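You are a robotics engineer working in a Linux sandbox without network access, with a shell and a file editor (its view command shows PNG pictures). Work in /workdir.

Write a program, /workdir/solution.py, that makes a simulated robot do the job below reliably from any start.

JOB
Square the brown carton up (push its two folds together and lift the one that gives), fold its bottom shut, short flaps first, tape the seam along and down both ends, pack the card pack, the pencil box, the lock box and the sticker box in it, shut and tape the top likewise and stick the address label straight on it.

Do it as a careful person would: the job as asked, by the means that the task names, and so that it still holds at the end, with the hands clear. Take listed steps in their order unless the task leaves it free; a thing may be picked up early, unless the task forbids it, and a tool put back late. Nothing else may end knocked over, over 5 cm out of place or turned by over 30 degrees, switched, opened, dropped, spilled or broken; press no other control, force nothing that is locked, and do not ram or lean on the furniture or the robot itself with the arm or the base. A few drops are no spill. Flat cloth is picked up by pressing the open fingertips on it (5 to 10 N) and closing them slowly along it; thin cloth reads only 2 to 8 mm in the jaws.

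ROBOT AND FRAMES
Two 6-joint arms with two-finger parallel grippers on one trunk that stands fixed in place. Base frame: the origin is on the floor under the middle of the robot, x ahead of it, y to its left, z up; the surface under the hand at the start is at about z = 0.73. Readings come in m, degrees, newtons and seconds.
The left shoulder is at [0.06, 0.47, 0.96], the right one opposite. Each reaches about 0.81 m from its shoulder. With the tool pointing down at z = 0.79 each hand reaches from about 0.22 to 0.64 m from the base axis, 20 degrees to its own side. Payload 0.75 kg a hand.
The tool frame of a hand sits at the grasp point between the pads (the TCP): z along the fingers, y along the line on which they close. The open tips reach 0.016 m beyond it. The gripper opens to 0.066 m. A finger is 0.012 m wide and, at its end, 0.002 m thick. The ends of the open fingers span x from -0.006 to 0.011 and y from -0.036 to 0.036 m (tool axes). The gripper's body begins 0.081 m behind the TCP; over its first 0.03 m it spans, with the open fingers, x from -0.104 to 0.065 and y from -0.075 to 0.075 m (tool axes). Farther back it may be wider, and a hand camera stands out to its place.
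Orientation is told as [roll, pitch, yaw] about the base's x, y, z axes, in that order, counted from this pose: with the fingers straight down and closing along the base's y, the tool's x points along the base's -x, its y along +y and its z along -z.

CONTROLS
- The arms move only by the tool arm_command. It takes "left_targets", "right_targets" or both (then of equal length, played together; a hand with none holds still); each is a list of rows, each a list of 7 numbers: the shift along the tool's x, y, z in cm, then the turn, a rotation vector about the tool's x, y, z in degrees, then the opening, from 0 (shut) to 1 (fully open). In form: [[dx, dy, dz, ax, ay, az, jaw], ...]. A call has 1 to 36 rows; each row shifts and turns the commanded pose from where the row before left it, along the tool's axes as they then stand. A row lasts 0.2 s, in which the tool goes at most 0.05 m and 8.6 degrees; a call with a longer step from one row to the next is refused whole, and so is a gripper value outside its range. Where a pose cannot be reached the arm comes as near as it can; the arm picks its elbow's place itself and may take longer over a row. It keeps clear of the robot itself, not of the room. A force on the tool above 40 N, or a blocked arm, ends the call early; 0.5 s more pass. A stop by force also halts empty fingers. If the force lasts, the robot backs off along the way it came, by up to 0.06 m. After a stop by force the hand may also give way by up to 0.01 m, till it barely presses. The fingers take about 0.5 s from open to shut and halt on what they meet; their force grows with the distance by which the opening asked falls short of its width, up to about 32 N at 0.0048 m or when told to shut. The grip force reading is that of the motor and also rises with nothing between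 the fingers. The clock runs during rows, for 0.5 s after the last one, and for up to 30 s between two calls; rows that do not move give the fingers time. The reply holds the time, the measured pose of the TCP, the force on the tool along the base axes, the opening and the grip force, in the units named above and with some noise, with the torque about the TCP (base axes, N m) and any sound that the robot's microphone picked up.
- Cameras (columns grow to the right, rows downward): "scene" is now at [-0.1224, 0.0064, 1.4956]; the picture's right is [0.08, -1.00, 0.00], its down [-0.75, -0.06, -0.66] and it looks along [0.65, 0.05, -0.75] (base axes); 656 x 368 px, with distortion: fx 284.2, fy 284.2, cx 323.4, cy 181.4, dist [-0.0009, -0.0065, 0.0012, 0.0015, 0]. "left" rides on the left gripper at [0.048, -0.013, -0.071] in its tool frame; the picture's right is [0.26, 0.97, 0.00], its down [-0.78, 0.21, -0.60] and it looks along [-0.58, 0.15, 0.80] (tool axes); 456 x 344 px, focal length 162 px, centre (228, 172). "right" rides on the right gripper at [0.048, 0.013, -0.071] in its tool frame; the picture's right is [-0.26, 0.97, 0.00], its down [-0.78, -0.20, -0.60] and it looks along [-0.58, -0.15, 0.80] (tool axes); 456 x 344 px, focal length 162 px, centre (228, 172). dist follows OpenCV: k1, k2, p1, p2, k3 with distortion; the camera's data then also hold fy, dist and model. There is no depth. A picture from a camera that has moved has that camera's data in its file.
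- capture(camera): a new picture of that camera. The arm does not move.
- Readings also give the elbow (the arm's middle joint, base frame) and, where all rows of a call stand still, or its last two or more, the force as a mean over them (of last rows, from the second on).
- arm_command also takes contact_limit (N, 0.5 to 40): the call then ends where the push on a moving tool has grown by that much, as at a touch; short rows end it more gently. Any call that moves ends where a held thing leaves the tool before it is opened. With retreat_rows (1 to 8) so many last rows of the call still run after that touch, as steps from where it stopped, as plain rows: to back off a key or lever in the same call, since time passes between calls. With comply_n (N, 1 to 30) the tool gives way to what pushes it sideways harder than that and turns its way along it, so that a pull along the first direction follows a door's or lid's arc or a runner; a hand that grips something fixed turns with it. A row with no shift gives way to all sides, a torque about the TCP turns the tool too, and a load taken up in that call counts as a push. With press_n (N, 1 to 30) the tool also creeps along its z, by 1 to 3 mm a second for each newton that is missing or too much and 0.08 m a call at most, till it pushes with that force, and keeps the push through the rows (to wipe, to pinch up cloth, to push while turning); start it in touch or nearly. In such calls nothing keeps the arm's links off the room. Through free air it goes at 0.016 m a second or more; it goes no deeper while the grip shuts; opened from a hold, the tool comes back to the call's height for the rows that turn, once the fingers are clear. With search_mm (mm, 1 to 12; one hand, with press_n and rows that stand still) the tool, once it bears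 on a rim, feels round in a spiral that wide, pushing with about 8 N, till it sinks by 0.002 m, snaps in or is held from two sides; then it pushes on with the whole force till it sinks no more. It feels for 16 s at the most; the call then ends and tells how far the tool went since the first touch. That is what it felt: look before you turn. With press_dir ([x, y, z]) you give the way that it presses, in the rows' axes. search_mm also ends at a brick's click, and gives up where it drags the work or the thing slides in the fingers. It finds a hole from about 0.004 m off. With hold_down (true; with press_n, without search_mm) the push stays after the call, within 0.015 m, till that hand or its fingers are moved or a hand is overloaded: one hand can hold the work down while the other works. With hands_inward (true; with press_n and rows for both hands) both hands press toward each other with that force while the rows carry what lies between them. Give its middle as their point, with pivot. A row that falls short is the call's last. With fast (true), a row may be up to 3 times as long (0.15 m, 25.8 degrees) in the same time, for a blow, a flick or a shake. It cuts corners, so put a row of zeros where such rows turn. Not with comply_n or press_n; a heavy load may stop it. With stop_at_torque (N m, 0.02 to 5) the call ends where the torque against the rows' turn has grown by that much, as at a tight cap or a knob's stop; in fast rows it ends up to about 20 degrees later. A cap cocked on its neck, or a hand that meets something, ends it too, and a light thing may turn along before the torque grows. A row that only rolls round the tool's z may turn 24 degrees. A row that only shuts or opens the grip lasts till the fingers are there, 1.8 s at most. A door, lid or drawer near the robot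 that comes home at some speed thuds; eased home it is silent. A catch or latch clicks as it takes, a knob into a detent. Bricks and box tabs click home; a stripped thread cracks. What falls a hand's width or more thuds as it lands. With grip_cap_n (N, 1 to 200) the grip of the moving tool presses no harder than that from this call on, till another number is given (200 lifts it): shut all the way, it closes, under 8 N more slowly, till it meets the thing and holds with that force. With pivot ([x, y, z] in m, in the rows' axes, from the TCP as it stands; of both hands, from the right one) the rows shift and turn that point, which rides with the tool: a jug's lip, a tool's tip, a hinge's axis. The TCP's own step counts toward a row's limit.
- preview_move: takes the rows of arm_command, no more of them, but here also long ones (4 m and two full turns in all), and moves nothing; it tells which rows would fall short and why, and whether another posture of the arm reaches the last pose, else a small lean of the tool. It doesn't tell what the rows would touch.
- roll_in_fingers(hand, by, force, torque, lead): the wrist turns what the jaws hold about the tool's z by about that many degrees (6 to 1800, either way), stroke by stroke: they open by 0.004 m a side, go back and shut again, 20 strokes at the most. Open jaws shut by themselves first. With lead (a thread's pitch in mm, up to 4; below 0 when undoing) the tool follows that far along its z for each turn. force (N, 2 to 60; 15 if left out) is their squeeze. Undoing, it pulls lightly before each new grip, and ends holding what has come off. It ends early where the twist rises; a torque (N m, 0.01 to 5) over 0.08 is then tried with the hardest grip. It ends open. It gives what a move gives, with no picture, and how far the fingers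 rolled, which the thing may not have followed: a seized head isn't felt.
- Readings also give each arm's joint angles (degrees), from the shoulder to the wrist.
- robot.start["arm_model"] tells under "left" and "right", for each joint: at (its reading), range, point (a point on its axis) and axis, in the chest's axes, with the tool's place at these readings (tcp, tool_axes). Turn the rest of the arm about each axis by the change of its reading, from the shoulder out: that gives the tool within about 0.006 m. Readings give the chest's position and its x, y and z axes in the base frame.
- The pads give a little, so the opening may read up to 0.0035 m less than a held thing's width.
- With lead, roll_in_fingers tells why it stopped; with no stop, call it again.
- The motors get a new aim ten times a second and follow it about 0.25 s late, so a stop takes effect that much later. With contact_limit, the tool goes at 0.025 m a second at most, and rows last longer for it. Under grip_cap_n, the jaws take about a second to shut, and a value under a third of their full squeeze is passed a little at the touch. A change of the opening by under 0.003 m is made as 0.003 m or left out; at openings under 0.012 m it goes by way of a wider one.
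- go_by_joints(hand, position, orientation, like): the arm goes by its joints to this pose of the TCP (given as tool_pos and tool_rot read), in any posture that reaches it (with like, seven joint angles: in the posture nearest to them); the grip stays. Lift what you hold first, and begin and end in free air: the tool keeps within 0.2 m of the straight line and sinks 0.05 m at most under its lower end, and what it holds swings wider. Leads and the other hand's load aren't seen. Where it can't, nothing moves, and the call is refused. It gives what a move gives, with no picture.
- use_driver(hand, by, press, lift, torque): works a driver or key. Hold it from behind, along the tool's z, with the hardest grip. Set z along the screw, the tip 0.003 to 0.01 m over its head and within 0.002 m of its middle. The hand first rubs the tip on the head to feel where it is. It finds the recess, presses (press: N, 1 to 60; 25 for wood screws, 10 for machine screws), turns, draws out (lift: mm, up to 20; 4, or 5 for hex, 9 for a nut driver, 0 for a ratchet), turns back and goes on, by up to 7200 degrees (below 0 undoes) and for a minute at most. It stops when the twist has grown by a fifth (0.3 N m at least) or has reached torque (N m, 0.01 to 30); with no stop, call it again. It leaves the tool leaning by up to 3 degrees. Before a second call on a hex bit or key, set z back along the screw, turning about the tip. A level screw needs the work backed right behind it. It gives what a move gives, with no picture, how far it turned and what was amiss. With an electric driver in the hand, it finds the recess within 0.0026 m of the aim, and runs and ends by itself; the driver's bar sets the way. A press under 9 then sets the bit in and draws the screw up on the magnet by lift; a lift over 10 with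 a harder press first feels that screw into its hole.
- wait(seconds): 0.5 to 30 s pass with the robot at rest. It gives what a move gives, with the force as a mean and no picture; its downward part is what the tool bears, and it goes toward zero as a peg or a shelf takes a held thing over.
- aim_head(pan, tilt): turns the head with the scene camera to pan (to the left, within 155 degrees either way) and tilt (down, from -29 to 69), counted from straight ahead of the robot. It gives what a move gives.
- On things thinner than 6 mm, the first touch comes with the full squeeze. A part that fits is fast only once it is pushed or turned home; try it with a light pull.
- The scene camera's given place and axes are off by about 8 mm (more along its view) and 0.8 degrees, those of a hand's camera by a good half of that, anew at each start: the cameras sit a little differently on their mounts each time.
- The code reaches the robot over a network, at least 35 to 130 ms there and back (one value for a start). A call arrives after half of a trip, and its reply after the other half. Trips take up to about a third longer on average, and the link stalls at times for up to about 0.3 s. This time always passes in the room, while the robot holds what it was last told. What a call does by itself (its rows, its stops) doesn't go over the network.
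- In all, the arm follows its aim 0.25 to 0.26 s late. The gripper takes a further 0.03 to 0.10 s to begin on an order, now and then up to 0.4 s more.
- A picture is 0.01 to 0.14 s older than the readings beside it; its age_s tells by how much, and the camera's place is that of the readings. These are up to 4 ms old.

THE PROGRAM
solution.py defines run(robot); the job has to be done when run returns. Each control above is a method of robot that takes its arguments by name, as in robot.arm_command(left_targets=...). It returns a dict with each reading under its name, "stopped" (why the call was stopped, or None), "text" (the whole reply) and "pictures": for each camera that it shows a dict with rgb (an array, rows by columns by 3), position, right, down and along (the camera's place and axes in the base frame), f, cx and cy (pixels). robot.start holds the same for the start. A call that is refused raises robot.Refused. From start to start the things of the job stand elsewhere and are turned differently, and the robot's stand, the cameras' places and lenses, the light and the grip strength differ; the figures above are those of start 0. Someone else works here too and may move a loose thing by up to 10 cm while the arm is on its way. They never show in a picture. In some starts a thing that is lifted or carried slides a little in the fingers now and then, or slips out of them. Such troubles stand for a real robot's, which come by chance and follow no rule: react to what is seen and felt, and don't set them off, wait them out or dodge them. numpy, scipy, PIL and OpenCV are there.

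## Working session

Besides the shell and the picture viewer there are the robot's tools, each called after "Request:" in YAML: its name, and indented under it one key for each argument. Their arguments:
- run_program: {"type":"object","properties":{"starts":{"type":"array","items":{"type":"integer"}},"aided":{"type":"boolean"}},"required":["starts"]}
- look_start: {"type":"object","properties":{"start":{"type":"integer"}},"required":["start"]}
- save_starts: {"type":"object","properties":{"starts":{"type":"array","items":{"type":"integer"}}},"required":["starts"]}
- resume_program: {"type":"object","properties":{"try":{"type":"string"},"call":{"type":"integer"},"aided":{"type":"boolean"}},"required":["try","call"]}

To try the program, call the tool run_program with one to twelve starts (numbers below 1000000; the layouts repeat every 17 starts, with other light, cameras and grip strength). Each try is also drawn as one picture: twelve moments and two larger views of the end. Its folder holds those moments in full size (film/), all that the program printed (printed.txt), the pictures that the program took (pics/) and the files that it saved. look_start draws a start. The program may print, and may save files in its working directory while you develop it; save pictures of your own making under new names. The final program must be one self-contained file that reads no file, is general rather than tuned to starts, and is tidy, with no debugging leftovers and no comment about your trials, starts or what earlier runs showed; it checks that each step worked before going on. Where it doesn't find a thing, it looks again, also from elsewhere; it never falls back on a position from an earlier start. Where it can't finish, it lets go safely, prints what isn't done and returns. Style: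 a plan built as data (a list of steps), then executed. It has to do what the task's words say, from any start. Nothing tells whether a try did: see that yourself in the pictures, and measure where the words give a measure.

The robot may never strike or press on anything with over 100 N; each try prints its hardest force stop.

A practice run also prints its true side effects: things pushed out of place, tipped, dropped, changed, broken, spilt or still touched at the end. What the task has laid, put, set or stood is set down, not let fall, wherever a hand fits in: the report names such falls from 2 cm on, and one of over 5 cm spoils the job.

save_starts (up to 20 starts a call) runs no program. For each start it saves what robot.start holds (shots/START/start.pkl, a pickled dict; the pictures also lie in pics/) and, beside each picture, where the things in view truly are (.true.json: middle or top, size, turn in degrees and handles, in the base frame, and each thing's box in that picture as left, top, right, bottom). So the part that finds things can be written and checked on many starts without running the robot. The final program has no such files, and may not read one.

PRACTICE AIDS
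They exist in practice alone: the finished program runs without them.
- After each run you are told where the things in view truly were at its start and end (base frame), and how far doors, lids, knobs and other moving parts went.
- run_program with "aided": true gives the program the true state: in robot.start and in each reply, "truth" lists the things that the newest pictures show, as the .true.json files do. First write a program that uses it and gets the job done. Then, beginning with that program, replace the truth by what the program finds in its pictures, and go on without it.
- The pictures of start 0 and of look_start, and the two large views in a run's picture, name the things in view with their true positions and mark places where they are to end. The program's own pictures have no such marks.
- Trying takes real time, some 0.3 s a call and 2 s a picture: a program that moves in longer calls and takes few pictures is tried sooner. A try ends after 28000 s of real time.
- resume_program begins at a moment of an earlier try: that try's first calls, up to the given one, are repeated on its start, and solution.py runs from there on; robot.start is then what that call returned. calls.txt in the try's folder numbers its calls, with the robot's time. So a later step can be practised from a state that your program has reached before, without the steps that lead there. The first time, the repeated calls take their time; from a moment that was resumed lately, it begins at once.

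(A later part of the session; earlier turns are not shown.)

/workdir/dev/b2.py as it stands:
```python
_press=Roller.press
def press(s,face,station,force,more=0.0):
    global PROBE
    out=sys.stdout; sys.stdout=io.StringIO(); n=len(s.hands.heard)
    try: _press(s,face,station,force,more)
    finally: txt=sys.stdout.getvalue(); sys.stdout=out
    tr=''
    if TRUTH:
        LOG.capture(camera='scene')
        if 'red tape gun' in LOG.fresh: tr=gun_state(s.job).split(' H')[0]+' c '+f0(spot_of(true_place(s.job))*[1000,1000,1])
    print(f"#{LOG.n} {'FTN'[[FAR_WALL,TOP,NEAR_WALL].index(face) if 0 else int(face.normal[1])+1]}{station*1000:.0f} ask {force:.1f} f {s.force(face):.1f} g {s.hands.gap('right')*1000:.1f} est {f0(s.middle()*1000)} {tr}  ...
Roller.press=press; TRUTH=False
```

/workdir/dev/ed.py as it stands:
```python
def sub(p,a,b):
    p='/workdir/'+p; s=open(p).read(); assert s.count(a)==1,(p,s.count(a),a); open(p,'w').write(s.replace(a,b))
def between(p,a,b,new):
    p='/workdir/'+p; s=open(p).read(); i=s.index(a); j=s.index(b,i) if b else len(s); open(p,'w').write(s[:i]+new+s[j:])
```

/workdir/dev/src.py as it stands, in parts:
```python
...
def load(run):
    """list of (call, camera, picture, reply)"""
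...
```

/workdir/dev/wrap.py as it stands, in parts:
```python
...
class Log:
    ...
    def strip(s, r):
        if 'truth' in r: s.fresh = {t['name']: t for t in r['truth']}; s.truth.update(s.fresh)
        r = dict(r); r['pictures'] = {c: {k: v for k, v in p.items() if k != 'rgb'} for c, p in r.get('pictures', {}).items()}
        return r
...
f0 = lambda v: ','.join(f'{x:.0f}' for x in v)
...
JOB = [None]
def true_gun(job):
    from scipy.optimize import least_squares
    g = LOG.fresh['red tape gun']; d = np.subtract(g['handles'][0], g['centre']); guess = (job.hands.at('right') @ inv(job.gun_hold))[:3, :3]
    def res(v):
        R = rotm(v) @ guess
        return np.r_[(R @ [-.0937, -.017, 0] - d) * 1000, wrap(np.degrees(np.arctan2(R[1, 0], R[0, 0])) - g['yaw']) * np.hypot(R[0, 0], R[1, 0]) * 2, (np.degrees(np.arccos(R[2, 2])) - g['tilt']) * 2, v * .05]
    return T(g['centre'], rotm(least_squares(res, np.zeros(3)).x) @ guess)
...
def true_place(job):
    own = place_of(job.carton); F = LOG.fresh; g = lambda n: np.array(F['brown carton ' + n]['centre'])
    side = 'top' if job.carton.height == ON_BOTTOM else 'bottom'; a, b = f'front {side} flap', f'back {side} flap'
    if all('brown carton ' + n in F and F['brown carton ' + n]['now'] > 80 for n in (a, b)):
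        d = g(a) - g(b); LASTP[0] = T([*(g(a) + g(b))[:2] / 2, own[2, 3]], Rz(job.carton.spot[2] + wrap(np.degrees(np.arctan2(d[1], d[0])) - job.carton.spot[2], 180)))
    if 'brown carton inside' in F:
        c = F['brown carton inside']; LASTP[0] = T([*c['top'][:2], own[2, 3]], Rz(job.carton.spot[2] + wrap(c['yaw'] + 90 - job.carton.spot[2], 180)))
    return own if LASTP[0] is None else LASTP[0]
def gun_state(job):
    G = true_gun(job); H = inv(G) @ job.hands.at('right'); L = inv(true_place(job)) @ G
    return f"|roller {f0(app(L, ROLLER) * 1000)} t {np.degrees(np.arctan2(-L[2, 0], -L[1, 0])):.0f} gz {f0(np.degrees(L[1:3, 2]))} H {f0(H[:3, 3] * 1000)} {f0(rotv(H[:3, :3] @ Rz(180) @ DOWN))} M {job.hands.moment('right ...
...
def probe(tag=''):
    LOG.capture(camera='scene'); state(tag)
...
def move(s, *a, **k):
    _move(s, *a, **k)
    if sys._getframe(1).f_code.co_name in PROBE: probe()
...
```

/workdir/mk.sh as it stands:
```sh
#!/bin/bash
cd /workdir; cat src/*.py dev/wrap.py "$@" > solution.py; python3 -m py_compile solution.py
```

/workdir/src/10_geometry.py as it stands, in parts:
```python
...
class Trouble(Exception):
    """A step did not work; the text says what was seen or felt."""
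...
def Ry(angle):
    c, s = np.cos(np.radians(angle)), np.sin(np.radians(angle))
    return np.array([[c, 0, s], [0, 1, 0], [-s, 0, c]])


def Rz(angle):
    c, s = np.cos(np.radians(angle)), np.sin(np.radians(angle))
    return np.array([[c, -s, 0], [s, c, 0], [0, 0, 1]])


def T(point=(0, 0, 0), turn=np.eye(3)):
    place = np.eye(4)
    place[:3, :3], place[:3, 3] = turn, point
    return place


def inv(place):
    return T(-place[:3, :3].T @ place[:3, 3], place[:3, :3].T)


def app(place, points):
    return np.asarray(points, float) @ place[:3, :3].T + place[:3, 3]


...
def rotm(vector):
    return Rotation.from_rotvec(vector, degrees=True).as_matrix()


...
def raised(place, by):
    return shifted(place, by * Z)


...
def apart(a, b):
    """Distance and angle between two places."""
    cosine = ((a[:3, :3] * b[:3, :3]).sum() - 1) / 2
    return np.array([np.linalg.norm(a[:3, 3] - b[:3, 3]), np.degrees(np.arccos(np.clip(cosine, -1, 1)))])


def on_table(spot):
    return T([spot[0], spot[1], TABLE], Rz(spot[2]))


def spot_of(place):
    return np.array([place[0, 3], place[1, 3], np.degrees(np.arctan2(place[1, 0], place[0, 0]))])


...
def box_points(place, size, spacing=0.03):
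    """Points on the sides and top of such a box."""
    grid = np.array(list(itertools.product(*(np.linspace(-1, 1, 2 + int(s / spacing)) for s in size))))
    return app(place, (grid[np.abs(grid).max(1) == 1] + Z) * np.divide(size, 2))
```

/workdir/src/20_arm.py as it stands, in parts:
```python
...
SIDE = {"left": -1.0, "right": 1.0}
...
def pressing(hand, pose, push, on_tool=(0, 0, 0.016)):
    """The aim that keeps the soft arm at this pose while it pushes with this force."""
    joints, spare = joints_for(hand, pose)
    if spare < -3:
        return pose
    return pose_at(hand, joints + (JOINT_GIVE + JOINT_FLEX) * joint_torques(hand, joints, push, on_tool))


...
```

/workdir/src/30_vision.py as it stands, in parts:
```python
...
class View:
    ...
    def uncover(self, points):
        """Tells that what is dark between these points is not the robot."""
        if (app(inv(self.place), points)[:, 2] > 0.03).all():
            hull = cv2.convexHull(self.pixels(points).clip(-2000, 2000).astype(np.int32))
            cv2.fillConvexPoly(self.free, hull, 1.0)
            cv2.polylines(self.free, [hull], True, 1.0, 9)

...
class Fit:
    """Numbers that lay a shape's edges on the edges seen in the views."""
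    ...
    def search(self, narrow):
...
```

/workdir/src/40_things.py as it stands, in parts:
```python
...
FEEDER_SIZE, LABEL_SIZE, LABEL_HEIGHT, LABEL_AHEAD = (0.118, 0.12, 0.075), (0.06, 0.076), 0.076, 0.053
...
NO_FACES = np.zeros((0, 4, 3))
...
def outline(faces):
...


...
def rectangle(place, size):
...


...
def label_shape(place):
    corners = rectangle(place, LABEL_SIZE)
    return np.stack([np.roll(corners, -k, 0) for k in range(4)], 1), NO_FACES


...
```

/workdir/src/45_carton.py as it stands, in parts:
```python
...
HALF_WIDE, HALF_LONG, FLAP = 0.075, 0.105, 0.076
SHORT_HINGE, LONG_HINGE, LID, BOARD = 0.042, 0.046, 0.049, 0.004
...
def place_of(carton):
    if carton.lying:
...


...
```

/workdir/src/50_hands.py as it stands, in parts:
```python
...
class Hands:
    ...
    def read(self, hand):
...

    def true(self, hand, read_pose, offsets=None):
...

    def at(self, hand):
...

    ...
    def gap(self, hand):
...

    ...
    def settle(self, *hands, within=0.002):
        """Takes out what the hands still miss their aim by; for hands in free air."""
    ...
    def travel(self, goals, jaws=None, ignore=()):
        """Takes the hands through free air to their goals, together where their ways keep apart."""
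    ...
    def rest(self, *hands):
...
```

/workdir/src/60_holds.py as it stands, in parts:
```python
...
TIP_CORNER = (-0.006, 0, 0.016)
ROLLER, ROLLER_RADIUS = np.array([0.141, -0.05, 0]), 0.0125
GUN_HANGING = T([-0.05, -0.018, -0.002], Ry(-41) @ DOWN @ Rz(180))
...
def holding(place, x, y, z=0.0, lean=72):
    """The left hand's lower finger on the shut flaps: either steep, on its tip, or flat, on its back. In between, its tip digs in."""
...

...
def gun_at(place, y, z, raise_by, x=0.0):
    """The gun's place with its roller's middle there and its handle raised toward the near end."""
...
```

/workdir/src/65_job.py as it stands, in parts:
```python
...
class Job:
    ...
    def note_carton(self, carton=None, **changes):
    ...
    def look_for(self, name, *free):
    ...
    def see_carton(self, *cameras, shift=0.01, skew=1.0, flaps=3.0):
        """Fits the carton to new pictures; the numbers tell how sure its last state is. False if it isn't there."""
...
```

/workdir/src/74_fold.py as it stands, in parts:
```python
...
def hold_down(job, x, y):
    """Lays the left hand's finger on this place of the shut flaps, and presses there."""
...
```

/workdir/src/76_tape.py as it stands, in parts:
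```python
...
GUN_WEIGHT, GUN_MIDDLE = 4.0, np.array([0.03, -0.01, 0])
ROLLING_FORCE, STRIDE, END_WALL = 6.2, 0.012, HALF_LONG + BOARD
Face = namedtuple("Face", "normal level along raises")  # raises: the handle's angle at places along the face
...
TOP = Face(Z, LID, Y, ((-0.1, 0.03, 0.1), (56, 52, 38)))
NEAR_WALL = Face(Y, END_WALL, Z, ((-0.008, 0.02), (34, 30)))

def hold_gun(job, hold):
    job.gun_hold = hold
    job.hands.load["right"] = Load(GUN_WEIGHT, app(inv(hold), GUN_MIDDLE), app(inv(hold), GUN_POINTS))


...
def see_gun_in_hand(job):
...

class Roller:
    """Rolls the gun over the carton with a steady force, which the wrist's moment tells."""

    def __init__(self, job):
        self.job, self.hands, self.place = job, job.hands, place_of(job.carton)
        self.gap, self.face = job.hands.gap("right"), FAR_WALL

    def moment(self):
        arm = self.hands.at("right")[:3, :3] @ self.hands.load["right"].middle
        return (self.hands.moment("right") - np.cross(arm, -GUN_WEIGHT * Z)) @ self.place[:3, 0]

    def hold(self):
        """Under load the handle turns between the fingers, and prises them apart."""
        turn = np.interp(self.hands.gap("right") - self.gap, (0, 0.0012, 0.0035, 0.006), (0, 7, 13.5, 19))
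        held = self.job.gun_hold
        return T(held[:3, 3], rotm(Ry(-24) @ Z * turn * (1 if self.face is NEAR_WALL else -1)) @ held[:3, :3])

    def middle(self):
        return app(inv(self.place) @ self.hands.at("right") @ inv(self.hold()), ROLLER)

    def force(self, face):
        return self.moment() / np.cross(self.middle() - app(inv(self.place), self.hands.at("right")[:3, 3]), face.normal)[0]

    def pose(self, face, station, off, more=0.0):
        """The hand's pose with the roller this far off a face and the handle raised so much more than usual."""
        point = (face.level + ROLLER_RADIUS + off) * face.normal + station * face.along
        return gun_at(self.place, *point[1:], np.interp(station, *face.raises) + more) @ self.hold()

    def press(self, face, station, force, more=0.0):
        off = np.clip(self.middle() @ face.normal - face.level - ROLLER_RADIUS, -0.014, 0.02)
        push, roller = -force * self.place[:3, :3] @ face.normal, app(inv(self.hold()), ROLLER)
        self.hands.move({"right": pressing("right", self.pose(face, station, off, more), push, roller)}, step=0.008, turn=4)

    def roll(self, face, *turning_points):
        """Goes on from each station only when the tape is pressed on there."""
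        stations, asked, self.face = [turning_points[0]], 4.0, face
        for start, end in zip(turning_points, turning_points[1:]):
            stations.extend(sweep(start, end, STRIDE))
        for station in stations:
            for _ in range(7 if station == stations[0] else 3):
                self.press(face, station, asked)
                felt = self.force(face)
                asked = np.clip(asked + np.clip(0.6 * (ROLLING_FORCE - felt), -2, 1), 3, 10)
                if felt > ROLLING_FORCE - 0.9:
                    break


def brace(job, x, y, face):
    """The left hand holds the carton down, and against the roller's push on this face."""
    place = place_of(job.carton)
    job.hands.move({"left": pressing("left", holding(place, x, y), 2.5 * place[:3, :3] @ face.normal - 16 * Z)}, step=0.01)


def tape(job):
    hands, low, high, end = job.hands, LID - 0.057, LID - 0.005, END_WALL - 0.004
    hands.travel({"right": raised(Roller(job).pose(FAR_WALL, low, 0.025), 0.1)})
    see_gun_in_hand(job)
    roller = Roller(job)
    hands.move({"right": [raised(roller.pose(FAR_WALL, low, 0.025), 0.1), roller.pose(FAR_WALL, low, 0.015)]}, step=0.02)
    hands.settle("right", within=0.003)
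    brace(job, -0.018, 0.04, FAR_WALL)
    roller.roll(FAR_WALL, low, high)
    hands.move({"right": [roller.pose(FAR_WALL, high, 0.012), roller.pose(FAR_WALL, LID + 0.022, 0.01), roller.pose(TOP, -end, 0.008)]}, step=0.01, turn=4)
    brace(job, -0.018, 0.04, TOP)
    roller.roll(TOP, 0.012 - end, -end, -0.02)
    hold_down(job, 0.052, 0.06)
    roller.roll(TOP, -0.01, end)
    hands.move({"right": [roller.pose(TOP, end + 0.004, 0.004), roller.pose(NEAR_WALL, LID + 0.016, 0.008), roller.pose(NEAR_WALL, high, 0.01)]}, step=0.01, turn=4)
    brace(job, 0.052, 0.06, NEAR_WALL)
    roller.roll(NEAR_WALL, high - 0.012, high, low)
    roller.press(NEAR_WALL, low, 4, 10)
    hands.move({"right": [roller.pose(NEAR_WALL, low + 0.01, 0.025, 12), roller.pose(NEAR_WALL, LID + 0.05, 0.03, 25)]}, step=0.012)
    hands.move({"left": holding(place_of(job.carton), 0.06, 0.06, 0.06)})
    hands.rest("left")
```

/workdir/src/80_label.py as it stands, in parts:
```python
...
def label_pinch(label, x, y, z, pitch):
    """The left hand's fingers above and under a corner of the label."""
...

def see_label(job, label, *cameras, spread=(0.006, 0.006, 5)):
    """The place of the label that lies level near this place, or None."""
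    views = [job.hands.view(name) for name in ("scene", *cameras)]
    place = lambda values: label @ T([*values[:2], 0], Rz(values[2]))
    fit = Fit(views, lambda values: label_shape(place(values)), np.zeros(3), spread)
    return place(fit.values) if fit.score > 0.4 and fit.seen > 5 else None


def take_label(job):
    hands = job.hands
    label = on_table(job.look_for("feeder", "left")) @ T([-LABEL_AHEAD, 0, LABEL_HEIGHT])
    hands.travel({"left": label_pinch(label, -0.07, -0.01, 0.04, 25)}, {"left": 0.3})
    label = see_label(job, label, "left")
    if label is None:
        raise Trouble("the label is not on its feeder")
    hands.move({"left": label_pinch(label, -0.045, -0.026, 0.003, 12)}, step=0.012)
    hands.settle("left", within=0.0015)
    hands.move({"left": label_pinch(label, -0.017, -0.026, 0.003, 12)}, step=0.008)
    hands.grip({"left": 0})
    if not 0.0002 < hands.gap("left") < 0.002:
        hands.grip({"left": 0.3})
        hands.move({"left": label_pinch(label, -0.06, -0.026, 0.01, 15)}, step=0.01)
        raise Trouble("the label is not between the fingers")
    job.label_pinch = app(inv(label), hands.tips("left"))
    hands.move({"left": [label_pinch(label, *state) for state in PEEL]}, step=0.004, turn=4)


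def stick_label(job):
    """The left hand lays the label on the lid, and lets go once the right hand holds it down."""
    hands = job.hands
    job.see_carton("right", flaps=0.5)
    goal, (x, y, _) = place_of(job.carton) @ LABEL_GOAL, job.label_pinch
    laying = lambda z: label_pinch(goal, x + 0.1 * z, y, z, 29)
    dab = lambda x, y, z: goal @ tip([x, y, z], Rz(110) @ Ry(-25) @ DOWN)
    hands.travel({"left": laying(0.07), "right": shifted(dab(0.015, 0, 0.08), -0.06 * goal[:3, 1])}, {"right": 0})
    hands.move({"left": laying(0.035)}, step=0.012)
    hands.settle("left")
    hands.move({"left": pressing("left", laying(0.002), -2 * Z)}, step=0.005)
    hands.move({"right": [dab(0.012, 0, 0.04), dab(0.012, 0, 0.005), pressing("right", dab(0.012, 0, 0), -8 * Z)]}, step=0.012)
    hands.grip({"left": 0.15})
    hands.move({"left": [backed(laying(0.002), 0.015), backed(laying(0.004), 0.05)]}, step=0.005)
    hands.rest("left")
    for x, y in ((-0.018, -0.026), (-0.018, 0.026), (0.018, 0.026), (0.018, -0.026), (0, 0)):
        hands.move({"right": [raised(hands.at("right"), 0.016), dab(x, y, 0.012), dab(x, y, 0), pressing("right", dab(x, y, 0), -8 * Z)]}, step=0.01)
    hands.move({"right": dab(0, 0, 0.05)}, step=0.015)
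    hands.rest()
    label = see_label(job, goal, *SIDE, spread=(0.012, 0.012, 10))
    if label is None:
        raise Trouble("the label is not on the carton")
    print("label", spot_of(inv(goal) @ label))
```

```bash
cd /workdir && cat > tl.sh <<'E'
#!/bin/bash
# compact tape log: station force true(y,z,t) sounds
for d in /workdir/runs/$1; do echo "--- $(basename $d)"; python3 - $d/log.txt <<'P'
import sys,re
for l in open(sys.argv[1]):
    m=re.match(r'#\d+ ([FTNE])(-?\d+) ask \S+ f (\S+) g (\S+) est (\S+) (\|roller (\S+) t (\d+) gz \S+ c \S+)? ?(.*)',l)
    if m:
        p=m[7] or m[5]; print(f"{m[1]}{p if m[7] else p.split(',')[1 if m[1]=='T' else 2]}{'t'+m[8] if m[8] else ''}:{float(m[3]):.0f}{m[9].strip().replace('rip','*').replace('snap','!').replace(', ','')}",end=' ')
    elif re.match(r'==.* tape the|=== ',l): print('\n'+l.strip(),end=' ')
    elif re.search(r'(rip|snap)\s*$',l): print('[mv '+l.split('|')[-1].strip()+']',end=' ')
    elif re.search(r'Error|Traceback',l): print(l)
print()
P
done
E
chmod +x tl.sh; ./tl.sh '101*'
```

```text
--- 101_start14
[mv snap] 
=== trial 0.06 0.09 T-8,70,60t49:1 T-5,64,59t47:6* T-5,72,60t45:7* T-4,81,59t43:7 T-6,93,59t41:7* N-4,124,35t30:1 N-3,117,29t30:1 N-2,118,28t31:4* N-3,117,25t32:5 N-3,119,24t33:6 N-4,117,21t31:9 N-2,118,11t31:3 N-3,117,9t31:5 N-3,117,9t31:8 [mv snap] 
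=== trial 0.06 0.108 [mv rip] T-2,119,42t63:-2 T-6,118,26t63:-2! T-5,122,21t63:-2 T-5,121,20t62:2 T-5,123,20t62:1 T-5,120,20t62:0 T-5,120,20t60:0 T-7,117,18t54:-0 T-7,120,17t54:-2 T-7,120,17t54:-3 T-7,119,17t50:1 T-7,119,17t50:2 T-9,119,17t50:-1 T-13,127,11t47:-0 T-13,127,11t47:-0 T-13,127,11t47:-0 T-13,138,11t47:-0 T-13,138,11t47:-0 T-13,138,11t47:-1 N2,130,32t31:1 N2,117,28t31:1 N4,120,26t32:2 N7,120,26t32:3 N5,121,28t32:3 N5,121,31t32:4 N4,122,32t31:4 N2,121,23t32:2 N1,121,23t32:1 N2,123,21t33:1 N2,122,11t33:0 N3,122,10t34:0 N2,122,10t34:0 
=== trial 0.068 0.108 T-1,84,60t49:4* T-2,80,59t48:4 T-2,80,59t47:6 T-2,84,60t43:7 T-4,95,59t41:7* T-2,107,58t38:5 T-7,126,36t45:0 T-10,119,24t44:-1 T-11,128,21t43:-0 T-14,130,17t44:-0 T-14,132,15t44:-0 N13,149,34t31:0 N10,139,31t32:-1 N1,126,33t32:-0 N1,123,35t31:0 N-0,121,37t31:1 N-1,122,35t31:2 N-4,122,37t30:3 N-3,123,28t30:3 N-3,121,29t30:3 N-3,121,28t30:2 N-2,121,18t32:1 N-4,122,19t31:1 N-4,123,17t32:1 [mv snap] 
=== trial 0.076 0.108 T-3,91,61t46:2 T-4,86,59t45:4* T-5,85,59t44:8 T-8,92,61t41:5* T-4,114,50t41:1 T-4,119,34t43:1 T-7,119,25t43:1 T-9,127,24t42:-0 T-10,131,20t43:1 T-9,133,18t43:-0 Traceback (most recent call last):
```

```bash
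cd /workdir && awk '/trial 0.06 0.09/{f=1} f' runs/101*/log.txt | sed -n '16,27p' | cut -c1-150; tail -3 runs/101*/log.txt | cut -c1-150; python3 dev/pics.py '101*' scene 'slice(12,22)' '(250,120,400,280)' 5 2>&1 | tail -1; cat dev/pics.py | head -20
```

```text
#217 N6 ask 6.1 f 3.0 g 23.3 est 0,111,6 |roller -2,118,11 t 31 gz 3,2 c 409,-96,66 
#219 N6 ask 7.1 f 5.0 g 23.3 est 1,110,4 |roller -3,117,9 t 31 gz 2,2 c 410,-95,66 
#221 N6 ask 7.8 f 7.8 g 23.3 est 1,110,4 |roller -3,117,9 t 31 gz 2,2 c 410,-95,66 
#222 344s body:move r 156,37,1004 e 0,1,-3 F 1,-3,-6 g 23.3 | 
#223 346s body:move r 172,29,1079 e 1,1,-4 F -1,0,-7 g 23.3 | 
#224 347s body:move r 193,16,1174 e -2,1,-3 F -1,1,-7 g 23.3 | snap
#225 348s brace:move l 380,-12,911 e 8,-6,36 F 0,0,18 g 5.5 | 
=== trial 0.06 0.108
#226 350s body:move r 254,-21,1082 e -1,0,4 F -1,1,1 g 23.1 | rip
#228 T60 ask 4.0 f -2.4 g 23.1 est -3,71,56 |roller -2,119,42 t 63 gz 5,-2 c 410,-95,66 
#230 T60 ask 5.0 f -2.3 g 23.1 est -6,72,39 |roller -6,118,26 t 63 gz 4,-1 c 410,-95,66 snap
#232 T60 ask 6.0 f -1.6 g 23.3 est -3,74,35 |roller -5,122,21 t 63 gz 5,-1 c 410,-95,66 
    raise Trouble(f"the {hand} arm cannot reach {pose[:3, 3].round(3)} that way")
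<run_path>.Trouble: the right arm cannot reach [ 0.213 -0.121  1.044] that way
real 362
['250_scene.png', '252_scene.png', '254_scene.png', '256_scene.png', '263_scene.png', '265_scene.png', '267_scene.png', '269_scene.png', '271_scene.png', '273_scene.png'] (1400, 596)
import sys,glob
from PIL import Image
# pics.py RUNGLOB cam last_n [x0,y0,x1,y1] [cols] [skip]
d=glob.glob('/workdir/runs/'+sys.argv[1])[0]; cam=sys.argv[2]
fs=sorted(glob.glob(f'{d}/pics/*_{cam}.png')) if cam!='film' else sorted(glob.glob(f'{d}/film/*.png'))
sel=sys.argv[3]
fs=fs[-int(sel):] if sel.isdigit() else eval('fs['+sel+']')
box=eval(sys.argv[4]) if len(sys.argv)>4 and sys.argv[4]!='-' else None
cols=int(sys.argv[5]) if len(sys.argv)>5 else min(3,len(fs))
ims=[Image.open(f).crop(box) if box else Image.open(f) for f in fs]
w=min(1400//cols,ims[0].width*4); h=w*ims[0].height//ims[0].width
W=Image.new('RGB',(w*cols,h*((len(ims)+cols-1)//cols)))
for i,m in enumerate(ims): W.paste(m.resize((w,h),Image.LANCZOS),((i%cols)*w,(i//cols)*h))
W.save('/workdir/v/a.png'); print([f.split('/')[-1] for f in fs],W.size)
```

```bash
cd /workdir && cat > dev/b3.py <<'E'
def body(job):
    global TRUTH
    TRUTH=False
    hands=job.hands; low, high, end = LID - 0.057, LID - 0.005, END_WALL - 0.004
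    hands.travel({"right": raised(Roller(job).pose(TOP, -.09, 0.02), 0.05)}); see_gun_in_hand(job); roller=Roller(job); probe(); job.note_carton(spot=spot_of(true_place(job))); roller.place=place_of(job.carton)
    hands.move({"right": roller.pose(TOP, -.09, 0.008)},step=.015); brace(job, -0.018, 0.04, TOP)
    out=sys.stdout; sys.stdout=io.StringIO(); roller.roll(TOP,-.09,-.02); hold_down(job, 0.052, 0.06); roller.roll(TOP,-.01,.02); sys.stdout=out
    hands.move({"right": roller.pose(TOP, .03, 0.12)},step=.02)
    TRUTH=True
    for a,b in ((.05,.102),(.056,.102),(.062,.102),(.068,.102),(.074,.102)):
        print('=== trial',a,b)
        hands.move({"right": roller.pose(TOP, a, 0.05)},step=.02)
        for k in range(2):
            roller.face=TOP; probe(); roller.gap=hands.gap('right'); hold_gun(job,inv(true_gun(job))@hands.at('right'))
            hands.move({"right": roller.pose(TOP, a, (0.03,0.004)[k])},step=.012)
        roller.press(TOP,a,6); roller.gap=hands.gap('right'); hold_gun(job,inv(true_gun(job))@hands.at('right'))
        roller.roll(TOP,a,b); roller.gap=hands.gap('right'); hold_gun(job,inv(true_gun(job))@hands.at('right'))
        hands.move({"right": [roller.pose(TOP, end + 0.004, 0.004), roller.pose(NEAR_WALL, LID + 0.016, 0.008), roller.pose(NEAR_WALL, high, 0.01)]}, step=0.01, turn=4)
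        brace(job, 0.052, 0.06, NEAR_WALL)
        roller.roll(NEAR_WALL, .03, .0)
        hands.move({"right": roller.pose(NEAR_WALL, .02, 0.025, 5)},step=.012)
        hands.move({"right": roller.pose(NEAR_WALL, LID+.03, 0.025, 12)},step=.015)
        hands.move({"right": roller.pose(NEAR_WALL, LID+.11, 0.02, 20)},step=.02)
        brace(job, 0.052, 0.06, TOP)
        job.note_carton(spot=spot_of(true_place(job))); roller.place=place_of(job.carton)
E
./rs.sh 094_start14 165 "$(cat dev/b2.py dev/b3.py)"
```

```text
runs/094_start14
```

Request:
resume_program:
  try: "094_start14"
  call: 165
  aided: true

```text
start 14: the program ran to its end; ended at 477 s after 251 calls; force stops 0; side effects: parcel gun is still touched; parcel back bottom is still touched; picture: runs/102_start14/film.png
truly, at the start (base frame, m): card pack middle [0.382, 0.125, 0.742], turned -87.0 degrees; brown carton inside top [0.447, -0.075, 0.808], turned -90.0 degrees; pencil box middle [0.55, 0.074, 0.739], turned -6.0 degrees; lock box middle [0.482, 0.229, 0.746], turned 33.0 degrees; sticker box middle [0.477, 0.318, 0.744], turned -27.0 degrees; address label middle [0.63, 0.16, 0.806], turned -90.0 degrees; brown carton front bottom flap middle [0.403, -0.075, 0.732], turned to 0.0 degrees (shut 90.0, open 0.0); brown carton left bottom flap middle [0.407, -0.045, 0.738], turned to 0.0 degrees (shut 90.0, open 0.0); brown carton back bottom flap middle [0.403, -0.225, 0.741], turned to 0.0 degrees (shut 90.0, open 0.0); brown carton left wall middle [0.487, -0.045, 0.738], turned to 2.0 degrees (shut 90.0, open 0.0); brown carton back wall middle [0.487, -0.225, 0.741], turned to 178.0 degrees (shut 90.0, open 0.0); brown carton left top flap middle [0.567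, -0.045, 0.738], turned to 0.0 degrees (shut 90.0, open 0.0); brown carton front top flap middle [0.571, -0.075, 0.732], turned to 0.0 degrees (shut 90.0, open 0.0); brown carton back top flap middle [0.571, -0.225, 0.741], turned to 0.0 degrees (shut 90.0, open 0.0)
truly, at the end (base frame, m): card pack middle [0.388, 0.396, 0.742], turned -179.0 degrees; brown carton inside top [0.463, -0.039, 0.891], turned 16.0 degrees; address label middle [0.63, 0.16, 0.806], turned -90.0 degrees; brown carton left bottom flap middle [0.401, -0.058, 0.893], turned to 89.7 degrees (shut 90.0, open 0.0); brown carton back bottom flap middle [0.458, 0.0, 0.897], turned to 90.0 degrees (shut 90.0, open 0.0); red tape gun middle [0.271, -0.089, 1.151], turned 12.0 degrees; brown carton back wall middle [0.448, 0.037, 0.851], turned to 92.3 degrees (shut 90.0, open 0.0); brown carton left wall middle [0.363, -0.068, 0.851], turned to 87.7 degrees (shut 90.0, open 0.0); brown carton front bottom flap middle [0.474, -0.076, 0.897], turned to 90.0 degrees (shut 90.0, open 0.0); brown carton right bottom flap middle [0.532, -0.018, 0.893], turned to 89.7 degrees (shut 90.0, open 0.0); brown carton left top flap middle [0.363, -0.068, 0.772], turned to -0.5 degrees (shut 90.0, open 0.0); brown carton back top flap middle [0.447, 0.038, 0.768], turned to -1.8 degrees (shut 90.0, open 0.0); label feeder middle [0.683, 0.16, 0.767], turned -90.0 degrees
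truly, parts that move: brown carton front bottom flap turns from 90 (shut) to 0 (open) degrees: 0 at the start, 0 to 90.3 on the way, 90 at the end; brown carton left bottom flap turns from 90 (shut) to 0 (open) degrees: 0 at the start, 0 to 90 on the way, 89.7 at the end; brown carton back bottom flap turns from 90 (shut) to 0 (open) degrees: 0 at the start, 0 to 90.3 on the way, 90 at the end; brown carton left wall turns from 90 (shut) to 0 (open) degrees: 2 at the start, 2 to 87.7 on the way, 87.7 at the end; brown carton back wall turns from 90 (shut) to 0 (open) degrees: 178 at the start, 92.3 to 178 on the way, 92.3 at the end; brown carton left top flap turns from 90 (shut) to 0 (open) degrees: 0 at the start, -0.6 to 0 on the way, -0.5 at the end; brown carton front top flap turns from 90 (shut) to 0 (open) degrees: 0 at the start, -3.8 to 0 on the way, -0.6 at the end; brown carton back top flap turns from 90 (shut) to 0 (open) degrees: 0 at the start, -2.1 to 0 on the way, -1.8 at the end
```

```bash
cd /workdir && ./tl.sh '102*' | sed -E 's/([TN])-?[0-9]+,/\1/g'
```

```text
--- 102_start14
[mv snap] 
=== trial 0.05 0.102 T52,59t48:7* T52,60t48:6 T58,59t46:6* T67,60t43:6 T77,60t41:6* T89,58t40:6 T94,60t37:6* N118,28t31:1 N118,19t32:3 N118,17t33:4* N118,17t34:7 N118,8t35:7 N117,8t32:8 N119,-5t34:4* N118,-5t34:4 N117,-4t33:6 [mv snap] 
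=== trial 0.056 0.102 T49,60t43:4 T49,59t45:6* T60,60t42:5* T62,60t43:5 T69,59t39:7 T80,60t36:6* T91,58t35:7* N116,24t31:2 N117,19t31:3 N119,19t31:3 N121,18t33:3 N122,18t33:5 N121,18t33:5 N122,16t34:4 N123,12t35:5 N123,7t35:3 N123,7t35:3 N123,6t35:3 N123,-2t36:2 N123,-2t36:6 [mv snap] 
=== trial 0.062 0.102 T59,60t43:4 T61,59t45:4* T59,60t44:6 T64,59t41:7 T73,59t39:7* T85,60t37:4 T86,59t37:7 T95,59t35:6* N130,26t31:1 N119,25t31:0 N119,23t32:3 N118,20t33:4 N117,20t33:4 N118,17t34:6* N119,7t35:7* N119,2t34:9 N118,-2t34:5 [mv snap] 
=== trial 0.068 0.102 T66,60t43:2 T69,59t43:2 T66,59t43:5* T73,60t39:6* T83,59t37:7 T94,59t35:6* N122,34t29:0 N118,28t31:2 N117,29t31:4 N117,26t33:4* N117,24t34:6 N119,18t31:8 N117,12t31:4 N118,10t32:6 N118,2t33:5* N117,0t33:6 [mv snap] 
=== trial 0.074 0.102 T74,59t41:2 T72,60t42:4* T71,59t42:5 T67,60t40:6 T76,60t38:6* T82,60t36:6 T88,60t33:6* N129,28t32:1 N117,31t31:-0 N117,27t32:2 N118,21t35:3 N117,20t36:7* N117,15t33:8 N117,9t33:6 N118,-3t34:4* N117,-4t34:7 [mv snap] 
```

```bash
cd /workdir && awk '/trial 0.056/{f=1} /trial 0.068/{f=0} f' runs/102*/log.txt | grep ' N' | cut -d' ' -f2,6,8,10- | cut -c1-100; grep -o 'H -[0-9,-]* [0-9,-]*' runs/099*/log.txt | tail -4
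```

```text
N30 1.5 22.0 -2,122,30 |roller 10,116,24 t 31 gz 0,-2 c 403,-91,66 
N30 2.9 22.0 -2,116,26 |roller 12,117,19 t 31 gz 4,-1 c 412,-88,70 
N30 3.0 22.0 -2,107,28 |roller 13,119,19 t 31 gz 11,-1 c 425,-80,77 
N30 3.2 22.0 -2,95,27 |roller 14,121,18 t 33 gz 22,-1 c 442,-68,87 
N30 4.9 22.0 -2,94,29 |roller 14,122,18 t 33 gz 22,-1 c 442,-68,87 
N30 5.0 22.0 -2,93,29 |roller 13,121,18 t 33 gz 23,-0 c 442,-68,88 
N30 4.5 22.2 -4,93,26 |roller 12,122,16 t 34 gz 23,-0 c 442,-68,88 
N20 5.4 22.4 -3,92,21 |roller 6,123,12 t 35 gz 25,0 c 443,-67,88 
N10 2.8 22.4 -3,91,16 |roller 4,123,7 t 35 gz 25,1 c 443,-67,88 
N10 2.9 22.4 -3,91,16 |roller 4,123,7 t 35 gz 25,1 c 443,-67,88 
N10 2.8 22.4 -3,91,16 |roller 4,123,6 t 35 gz 25,1 c 443,-67,88 
N0 2.3 22.7 -1,93,4 |roller 3,123,-2 t 36 gz 25,1 c 443,-67,88 
N0 6.2 22.7 -1,91,5 |roller 4,123,-2 t 36 gz 26,2 c 443,-66,89 
N30 0.6 21.8 -4,121,34 |roller 9,130,26 t 31 gz 6,-1 c 452,-56,96 
N30 0.1 21.8 -5,109,34 |roller 6,119,25 t 31 gz 6,-1 c 452,-56,96 
N30 2.7 22.0 -2,104,32 |roller 9,119,23 t 32 gz 8,-1 c 455,-52,98 
N30 3.9 22.0 -1,102,32 |roller 9,118,20 t 33 gz 7,0 c 455,-52,98 
N30 4.2 22.0 -2,102,32 |roller 8,117,20 t 33 gz 7,0 c 455,-52,98 
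N30 5.7 22.4 -4,104,27 |roller 9,118,17 t 34 gz 7,0 c 455,-52,98 rip
N20 7.3 23.1 -2,107,13 |roller 9,119,7 t 35 gz 6,-0 c 456,-52,98 rip
N10 8.7 23.5 0,107,8 |roller 8,119,2 t 34 gz 7,-0 c 456,-51,98 
N0 5.4 23.5 2,107,4 |roller 11,118,-2 t 34 gz 8,0 c 456,-51,99 
H -57,-18,-5 1,-41,-1
H -52,-18,-9 1,-50,-2
H -52,-21,-13 -3,-45,9
H -58,-19,-10 -1,-42,-1
```

```bash
cd /workdir
cat > /tmp/e.py <<'E'
exec(open('/workdir/dev/ed.py').read())
sub('src/60_holds.py','np.array([0.141, -0.05, 0]), 0.0125','np.array([0.136, -0.051, 0]), 0.0135')
p='src/76_tape.py'
between(p,'ROLLING_FORCE, STRIDE','def hold_gun','''ROLLING_FORCE, HARDEST_ROLLING, END_WALL = 5.8, 8.5, HALF_LONG + BOARD
Face = namedtuple("Face", "normal level along raises")  # raises: the handle's angle at places along the face
FAR_WALL = Face(-Y, END_WALL, Z, ((0, 0.04), (81, 77)))
TOP = Face(Z, LID, Y, ((-0.1, 0.03, 0.1), (56, 52, 40)))
NEAR_WALL = Face(Y, END_WALL, Z, ((0, 0.04), (35, 31)))
SEAM, TAIL = np.linspace(-0.099, 0.099, 12), LID - np.array([0.011, 0.03, 0.05])


''')
between(p,'class Roller:','def brace(','''class Roller:
    """Rolls the gun over the carton with a steady force, which the wrist's moment tells."""

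    def __init__(self, job):
        self.hands, self.place, self.seat = job.hands, place_of(job.carton), job.gun_hold
        self.gap, self.face, self.steer = job.hands.gap("right"), FAR_WALL, np.zeros(3)

    def moment(self):
        arm = self.hands.at("right")[:3, :3] @ self.hands.load["right"].middle
        return (self.hands.moment("right") - np.cross(arm, -GUN_WEIGHT * Z)) @ self.place[:3, 0]

    def hold(self):
        """Under load the handle turns between the fingers, and prises them apart."""
        turn = np.interp(self.hands.gap("right") - self.gap, (0, 0.0012, 0.0035, 0.006), (0, 7, 13.5, 19))
        return T(self.seat[:3, 3], rotm(Ry(-24) @ Z * turn * (1 if self.face is NEAR_WALL else -1)) @ self.seat[:3, :3])

    def middle(self):
        return app(inv(self.place) @ self.hands.at("right") @ inv(self.hold()), ROLLER)

    def force(self):
        return self.moment() / np.cross(self.middle() - app(inv(self.place), self.hands.at("right")[:3, 3]), self.face.normal)[0]

    def off(self):
        return self.middle() @ self.face.normal - self.face.level - ROLLER_RADIUS

    def pose(self, face, station, off, more=0.0):
        """The hand's pose with the roller this far off a face and the handle raised so much more than usual."""
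        x, y, z = (face.level + ROLLER_RADIUS + off) * face.normal + station * face.along + self.steer
        return gun_at(self.place, y, z, np.interp(station, *face.raises) + more, x) @ self.hold()

    def press(self, station, force, aside=0.0):
        face = self.face
        push, roller = -force * self.place[:3, :3] @ face.normal, app(inv(self.hold()), ROLLER)
        pose = self.pose(face, station, np.clip(self.off(), -0.014, 0.02))
        self.hands.move({"right": pressing("right", pose, push, roller)}, step=0.008, turn=4)
        miss = (station * face.along + aside * X - self.middle()) * (1 - np.abs(face.normal))
        self.steer = np.clip(self.steer + 0.4 * miss, -0.01, 0.01)

    def roll(self, face, stations, aside=0.0):
        """Presses on at each station until tape is heard to come off the roll; tells where it was."""
        self.face, self.steer, asked, laid = face, self.steer * X, 4.0, []
        for station in stations:
            since = len(self.hands.heard)
            for _ in range(8):
                self.press(station, asked, aside)
                felt, ripped = self.force(), "rip" in self.hands.heard[since:]
                asked = np.clip(asked + np.clip(0.6 * ((ROLLING_FORCE if ripped else HARDEST_ROLLING) - felt), -2, 1), 3, 11)
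                if self.off() < -0.016:
                    raise Trouble("the carton has given way under the roller")
                if ripped or felt > HARDEST_ROLLING - 1:
                    break
            laid.append(ripped)
        self.steer = self.steer * X
        return laid


''')
between(p,'def tape(job):',None,'''def tape(job):
    hands = job.hands
    hands.travel({"right": raised(Roller(job).pose(FAR_WALL, TAIL[1], 0.025), 0.08)})
    see_gun_in_hand(job)
    roller = Roller(job)
    hands.move({"right": [raised(roller.pose(FAR_WALL, TAIL[1], 0.025), 0.08), roller.pose(FAR_WALL, TAIL[1], 0.012)]}, step=0.02)
    hands.settle("right", within=0.003)
    brace(job, -0.018, 0.04, FAR_WALL)
    roller.roll(FAR_WALL, TAIL[[1, 2, 1, 0]])
    hands.move({"right": [roller.pose(FAR_WALL, TAIL[0], 0.012), roller.pose(FAR_WALL, LID + 0.022, 0.01), roller.pose(TOP, SEAM[0], 0.008)]}, step=0.01, turn=4)
    brace(job, -0.018, 0.04, TOP)
    roller.roll(TOP, SEAM[:5])
    hold_down(job, 0.052, 0.06)
    roller.roll(TOP, SEAM[5:])
    hands.move({"right": [roller.pose(TOP, END_WALL, 0.005), roller.pose(NEAR_WALL, LID + 0.016, 0.008), roller.pose(NEAR_WALL, TAIL[0], 0.01)]}, step=0.01, turn=4)
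    hold_down(job, 0.0, 0.04)
    brace(job, 0.0, 0.04, NEAR_WALL)
    roller.roll(NEAR_WALL, TAIL)
    hands.move({"right": [roller.pose(NEAR_WALL, TAIL[1], 0.025, 10), roller.pose(NEAR_WALL, LID + 0.08, 0.03, 25)]}, step=0.012)
    hands.move({"left": holding(place_of(job.carton), 0.01, 0.04, 0.06)})
    hands.rest("left")


''')
sub('src/40_things.py','''    corners = rectangle(place, LABEL_SIZE)
    return np.stack([np.roll(corners, -k, 0) for k in range(4)], 1), NO_FACES''','''    return outline(np.array([rectangle(place, LABEL_SIZE)])), NO_FACES''')
p='src/80_label.py'
between(p,'def see_label','def take_label','''def see_label(views, near, spread):
    """The place of the label that lies level near this place, or None."""
    place = lambda values: near @ T(values[:3], Rz(values[3]))
    fits = [Fit(views, lambda values: label_shape(place(values)), [x, y, 0, 0], spread) for x in (0, -0.012, 0.012) for y in (0, -0.01, 0.01)]
    best = max(fits, key=lambda fit: fit.score * (fit.seen > 7))
    return place(best.values) if best.score > 0.5 and best.seen > 7 else None


''')
sub(p,'''    label = on_table(job.look_for("feeder", "left")) @ T([-LABEL_AHEAD, 0, LABEL_HEIGHT])
    hands.travel({"left": label_pinch(label, -0.07, -0.01, 0.04, 25)}, {"left": 0.3})
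    label = see_label(job, label, "left")
''','''    hands.rest()
    feeder = on_table(job.look_for("feeder"))
    label = feeder @ T([-LABEL_AHEAD, 0, LABEL_HEIGHT])
    hands.travel({"left": label_pinch(label, -0.07, -0.024, 0.04, 25)}, {"left": 0.3})
    view = hands.view("left")
    view.uncover(box_points(feeder, FEEDER_SIZE, 1))
    label = see_label([view], label, (0.008, 0.008, 0.003, 5))
''')
sub(p,'''    label = see_label(job, goal, *SIDE, spread=(0.012, 0.012, 10))''','''    label = see_label([hands.view(name) for name in ("scene", *SIDE)], goal, (0.01, 0.01, 0.001, 10))''')
E
python3 /tmp/e.py
cat > dev/b2.py <<'E'
_press=Roller.press
def press(s,station,force,aside=0.0):
    out=sys.stdout; sys.stdout=io.StringIO(); n=len(s.hands.heard)
    try: _press(s,station,force,aside)
    finally: txt=sys.stdout.getvalue(); sys.stdout=out
    tr=''; heard=s.hands.heard[n:].strip()
    if TRUTH==True or TRUTH=='rip' and (heard or s.force()>HARDEST_ROLLING-1):
        LOG.capture(camera='scene')
        if 'red tape gun' in LOG.fresh: tr=gun_state(JOB[0]).split(' H')[0]+' c '+f0(spot_of(true_place(JOB[0]))*[1000,1000,1])
    print(f"#{LOG.n} {'FTN'[int(s.face.normal[1])+1]}{station*1000:.0f} ask {force:.1f} f {s.force():.1f} g {s.hands.gap('right')*1000:.1f} est {f0(s.middle()*1000)} {tr} {heard}", *[l for l in txt.split('\n') if 'STOP' in l or 'SHORT' in l])
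Roller.press=press; TRUTH='rip'
E
cat > dev/b3.py <<'E'
def body(job):
    tape(job); hands=job.hands; probe()
    hands.travel({"right": raised(Roller(job).pose(TOP, -.05, 0.02), 0.05)}); see_gun_in_hand(job); job.see_carton(flaps=.5)
    for sgn in (-1,1):
        print('=== aside',sgn); roller=Roller(job); roller.face=TOP
        for k,x in enumerate((.008,.011,.014,.017,.02,.024)):
            roller.place=place_of(job.carton)@T([sgn*x,0,0]); roller.steer*=0
            hands.move({"right": roller.pose(TOP, SEAM[3+k], 0.008)},step=.015); roller.roll(TOP,SEAM[3+k:4+k]); hands.move({"right": roller.pose(TOP, SEAM[3+k], 0.008)},step=.015)
        hands.move({"right": roller.pose(TOP, -.05, 0.12)},step=.02)
E
./rs.sh 094_start14 165 "$(cat dev/b2.py dev/b3.py)"
```

```text
runs/094_start14
```

Request:
resume_program:
  try: "094_start14"
  call: 165
  aided: true

```text
start 14: the program ran to its end; ended at 360 s after 68 calls; force stops 0; side effects: parcel gun is still touched; picture: runs/103_start14/film.png
truly, at the start (base frame, m): card pack middle [0.382, 0.125, 0.742], turned -87.0 degrees; brown carton inside top [0.447, -0.075, 0.808], turned -90.0 degrees; pencil box middle [0.55, 0.074, 0.739], turned -6.0 degrees; lock box middle [0.482, 0.229, 0.746], turned 33.0 degrees; sticker box middle [0.477, 0.318, 0.744], turned -27.0 degrees; address label middle [0.63, 0.16, 0.806], turned -90.0 degrees; brown carton front bottom flap middle [0.403, -0.075, 0.732], turned to 0.0 degrees (shut 90.0, open 0.0); brown carton left bottom flap middle [0.407, -0.045, 0.738], turned to 0.0 degrees (shut 90.0, open 0.0); brown carton back bottom flap middle [0.403, -0.225, 0.741], turned to 0.0 degrees (shut 90.0, open 0.0); brown carton left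 wall middle [0.487, -0.045, 0.738], turned to 2.0 degrees (shut 90.0, open 0.0); brown carton back wall middle [0.487, -0.225, 0.741], turned to 178.0 degrees (shut 90.0, open 0.0); brown carton left top flap middle [0.567, -0.045, 0.738], turned to 0.0 degrees (shut 90.0, open 0.0); brown carton front top flap middle [0.571, -0.075, 0.732], turned to 0.0 degrees (shut 90.0, open 0.0); brown carton back top flap middle [0.571, -0.225, 0.741], turned to 0.0 degrees (shut 90.0, open 0.0)
truly, at the end (base frame, m): brown carton middle [0.364, -0.163, 0.851], turned -28.0 degrees; card pack middle [0.388, 0.396, 0.742], turned -179.0 degrees; brown carton inside top [0.4, -0.095, 0.891], turned -28.0 degrees; pencil box middle [0.546, 0.396, 0.739], turned -179.0 degrees; lock box middle [0.482, 0.229, 0.746], turned 33.0 degrees; sticker box middle [0.477, 0.318, 0.744], turned -27.0 degrees; address label middle [0.63, 0.16, 0.806], turned -90.0 degrees; red tape gun middle [0.412, -0.109, 1.119], turned -22.0 degrees; brown carton front bottom flap middle [0.382, -0.129, 0.897], turned to 90.3 degrees (shut 90.0, open 0.0); brown carton back bottom flap middle [0.424, -0.064, 0.897], turned to 90.3 degrees (shut 90.0, open 0.0); brown carton left bottom flap middle [0.342, -0.065, 0.893], turned to 90.0 degrees (shut 90.0, open 0.0); brown carton right bottom flap middle [0.464, -0.128, 0.893], turned to 90.0 degrees (shut 90.0, open 0.0); brown carton left wall middle [0.309, -0.046, 0.851], turned to 87.6 degrees (shut 90.0, open 0.0); brown carton left top flap middle [0.309, -0.046, 0.772], turned to -0.6 degrees (shut 90.0, open 0.0); brown carton front top flap middle [0.364, -0.163, 0.768], turned to -0.7 degrees (shut 90.0, open 0.0)
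truly, parts that move: brown carton front bottom flap turns from 90 (shut) to 0 (open) degrees: 0 at the start, 0 to 90.3 on the way, 90.3 at the end; brown carton left bottom flap turns from 90 (shut) to 0 (open) degrees: 0 at the start, 0 to 90 on the way, 90 at the end; brown carton back bottom flap turns from 90 (shut) to 0 (open) degrees: 0 at the start, 0 to 90.3 on the way, 90.3 at the end; brown carton left wall turns from 90 (shut) to 0 (open) degrees: 2 at the start, 2 to 87.6 on the way, 87.6 at the end; brown carton back wall turns from 90 (shut) to 0 (open) degrees: 178 at the start, 178 to 178 on the way, 178 at the end; brown carton left top flap turns from 90 (shut) to 0 (open) degrees: 0 at the start, -0.6 to 0 on the way, -0.6 at the end; brown carton front top flap turns from 90 (shut) to 0 (open) degrees: 0 at the start, -1.8 to 0.3 on the way, -0.7 at the end; brown carton back top flap turns from 90 (shut) to 0 (open) degrees: 0 at the start, 0 to 0 on the way, 0 at the end
```

```bash
cd /workdir && ./tl.sh '103*'; grep -o ' c [0-9,-]*' runs/103*/log.txt | uniq | tr -d '\n'
```

```text
--- 103_start14
F17:4 F1,-122,24t81:5* F7,-123,10t79:5* F17:6 F7,-124,27t81:9 F1,-122,40t81:7* T-92:2 T8,-93,64t58:4* T6,-83,63t57:9 T5,-63,64t57:7* T6,-45,63t56:7* T7,-25,63t56:5* T-5:2 T8,-4,63t55:5* T2,3,63t54:9* T5,28,63t54:4* T5,44,63t51:5* T5,62,63t48:6* T5,79,62t45:7* T6,97,62t41:6* N40:2 N36:2 N5,124,35t32:4* N9:4 N14:7 N1,122,28t34:9 N6:7 N-2,123,8t34:7* [mv snap] Traceback (most recent call last):


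 c 404,-97,62 c 400,-99,62 c 403,-98,62 c 402,-98,62 c 403,-98,62
```

```bash
cd /workdir; tail -4 runs/103*/log.txt | cut -c1-160; grep -E '^#[0-9]+ [FN]-?[0-9]+ ' runs/103*/log.txt | cut -c1-110; grep -E '^#[0-9]+ T-?[0-9]+ ' runs/103*/log.txt | cut -d' ' -f2,4,6,10 | tr '\n' '|'
```

```text
  File "solution.py", line 1754, in see_gun_in_hand
    raise Trouble("the tape gun does not sit in the hand as it should")
<run_path>.Trouble: the tape gun does not sit in the hand as it should
real 171
#172 F19 ask 4.0 f 3.8 g 22.0 est 3,-127,17  
#174 F19 ask 5.0 f 4.9 g 22.0 est 1,-122,18 |roller 1,-122,24 t 81 gz 2,-2 c 404,-97,62 rip
#176 F-1 ask 5.6 f 4.6 g 22.7 est 3,-127,5 |roller 7,-123,10 t 79 gz 3,-4 c 404,-97,62 rip
#177 F19 ask 6.3 f 6.4 g 23.3 est 2,-127,17  
#179 F19 ask 7.3 f 8.8 g 23.8 est 1,-128,22 |roller 7,-124,27 t 81 gz 3,-3 c 400,-99,62 
#181 F38 ask 7.1 f 7.0 g 24.0 est -1,-128,35 |roller 1,-122,40 t 81 gz 3,-2 c 400,-99,62 rip
#216 N38 ask 4.0 f 1.8 g 22.0 est 1,129,40  
#217 N38 ask 5.0 f 2.5 g 22.0 est -0,125,36  
#219 N38 ask 6.0 f 3.8 g 22.0 est 1,122,36 |roller 5,124,35 t 32 gz -3,-1 c 403,-98,62 rip
#220 N19 ask 7.0 f 4.0 g 22.7 est 1,125,9  
#221 N19 ask 8.0 f 7.2 g 24.2 est 2,127,14  
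#223 N19 ask 8.8 f 9.1 g 25.1 est 2,128,22 |roller 1,122,28 t 34 gz 2,-4 c 403,-98,62 
#224 N-1 ask 8.4 f 6.8 g 25.1 est -0,128,6  
#226 N-1 ask 9.4 f 6.8 g 25.1 est -0,128,4 |roller -2,123,8 t 34 gz 1,-3 c 403,-98,62 rip
T-99 4.0 1.9 -4,-92,65|T-99 5.0 4.4 -1,-94,63|T-81 5.8 9.2 -2,-86,63|T-63 5.4 6.6 -2,-65,63|T-45 4.9 6.6 -1,-46,63|T-27 4.4 4.6 0,-26,62|T-9 4.0 2.1 -2,-5,62|T-9 5.0 5.3 1,-4,62|T9 5.3 8.9 -4,4,61|T27 3.5 4.3 -0,28,61|T45 4.3 5.3 1,46,61|T63 4.7 5.6 -0,63,61|T81 4.8 6.8 -1,78,61|T99 4.2 5.6 -0,97,61|
```

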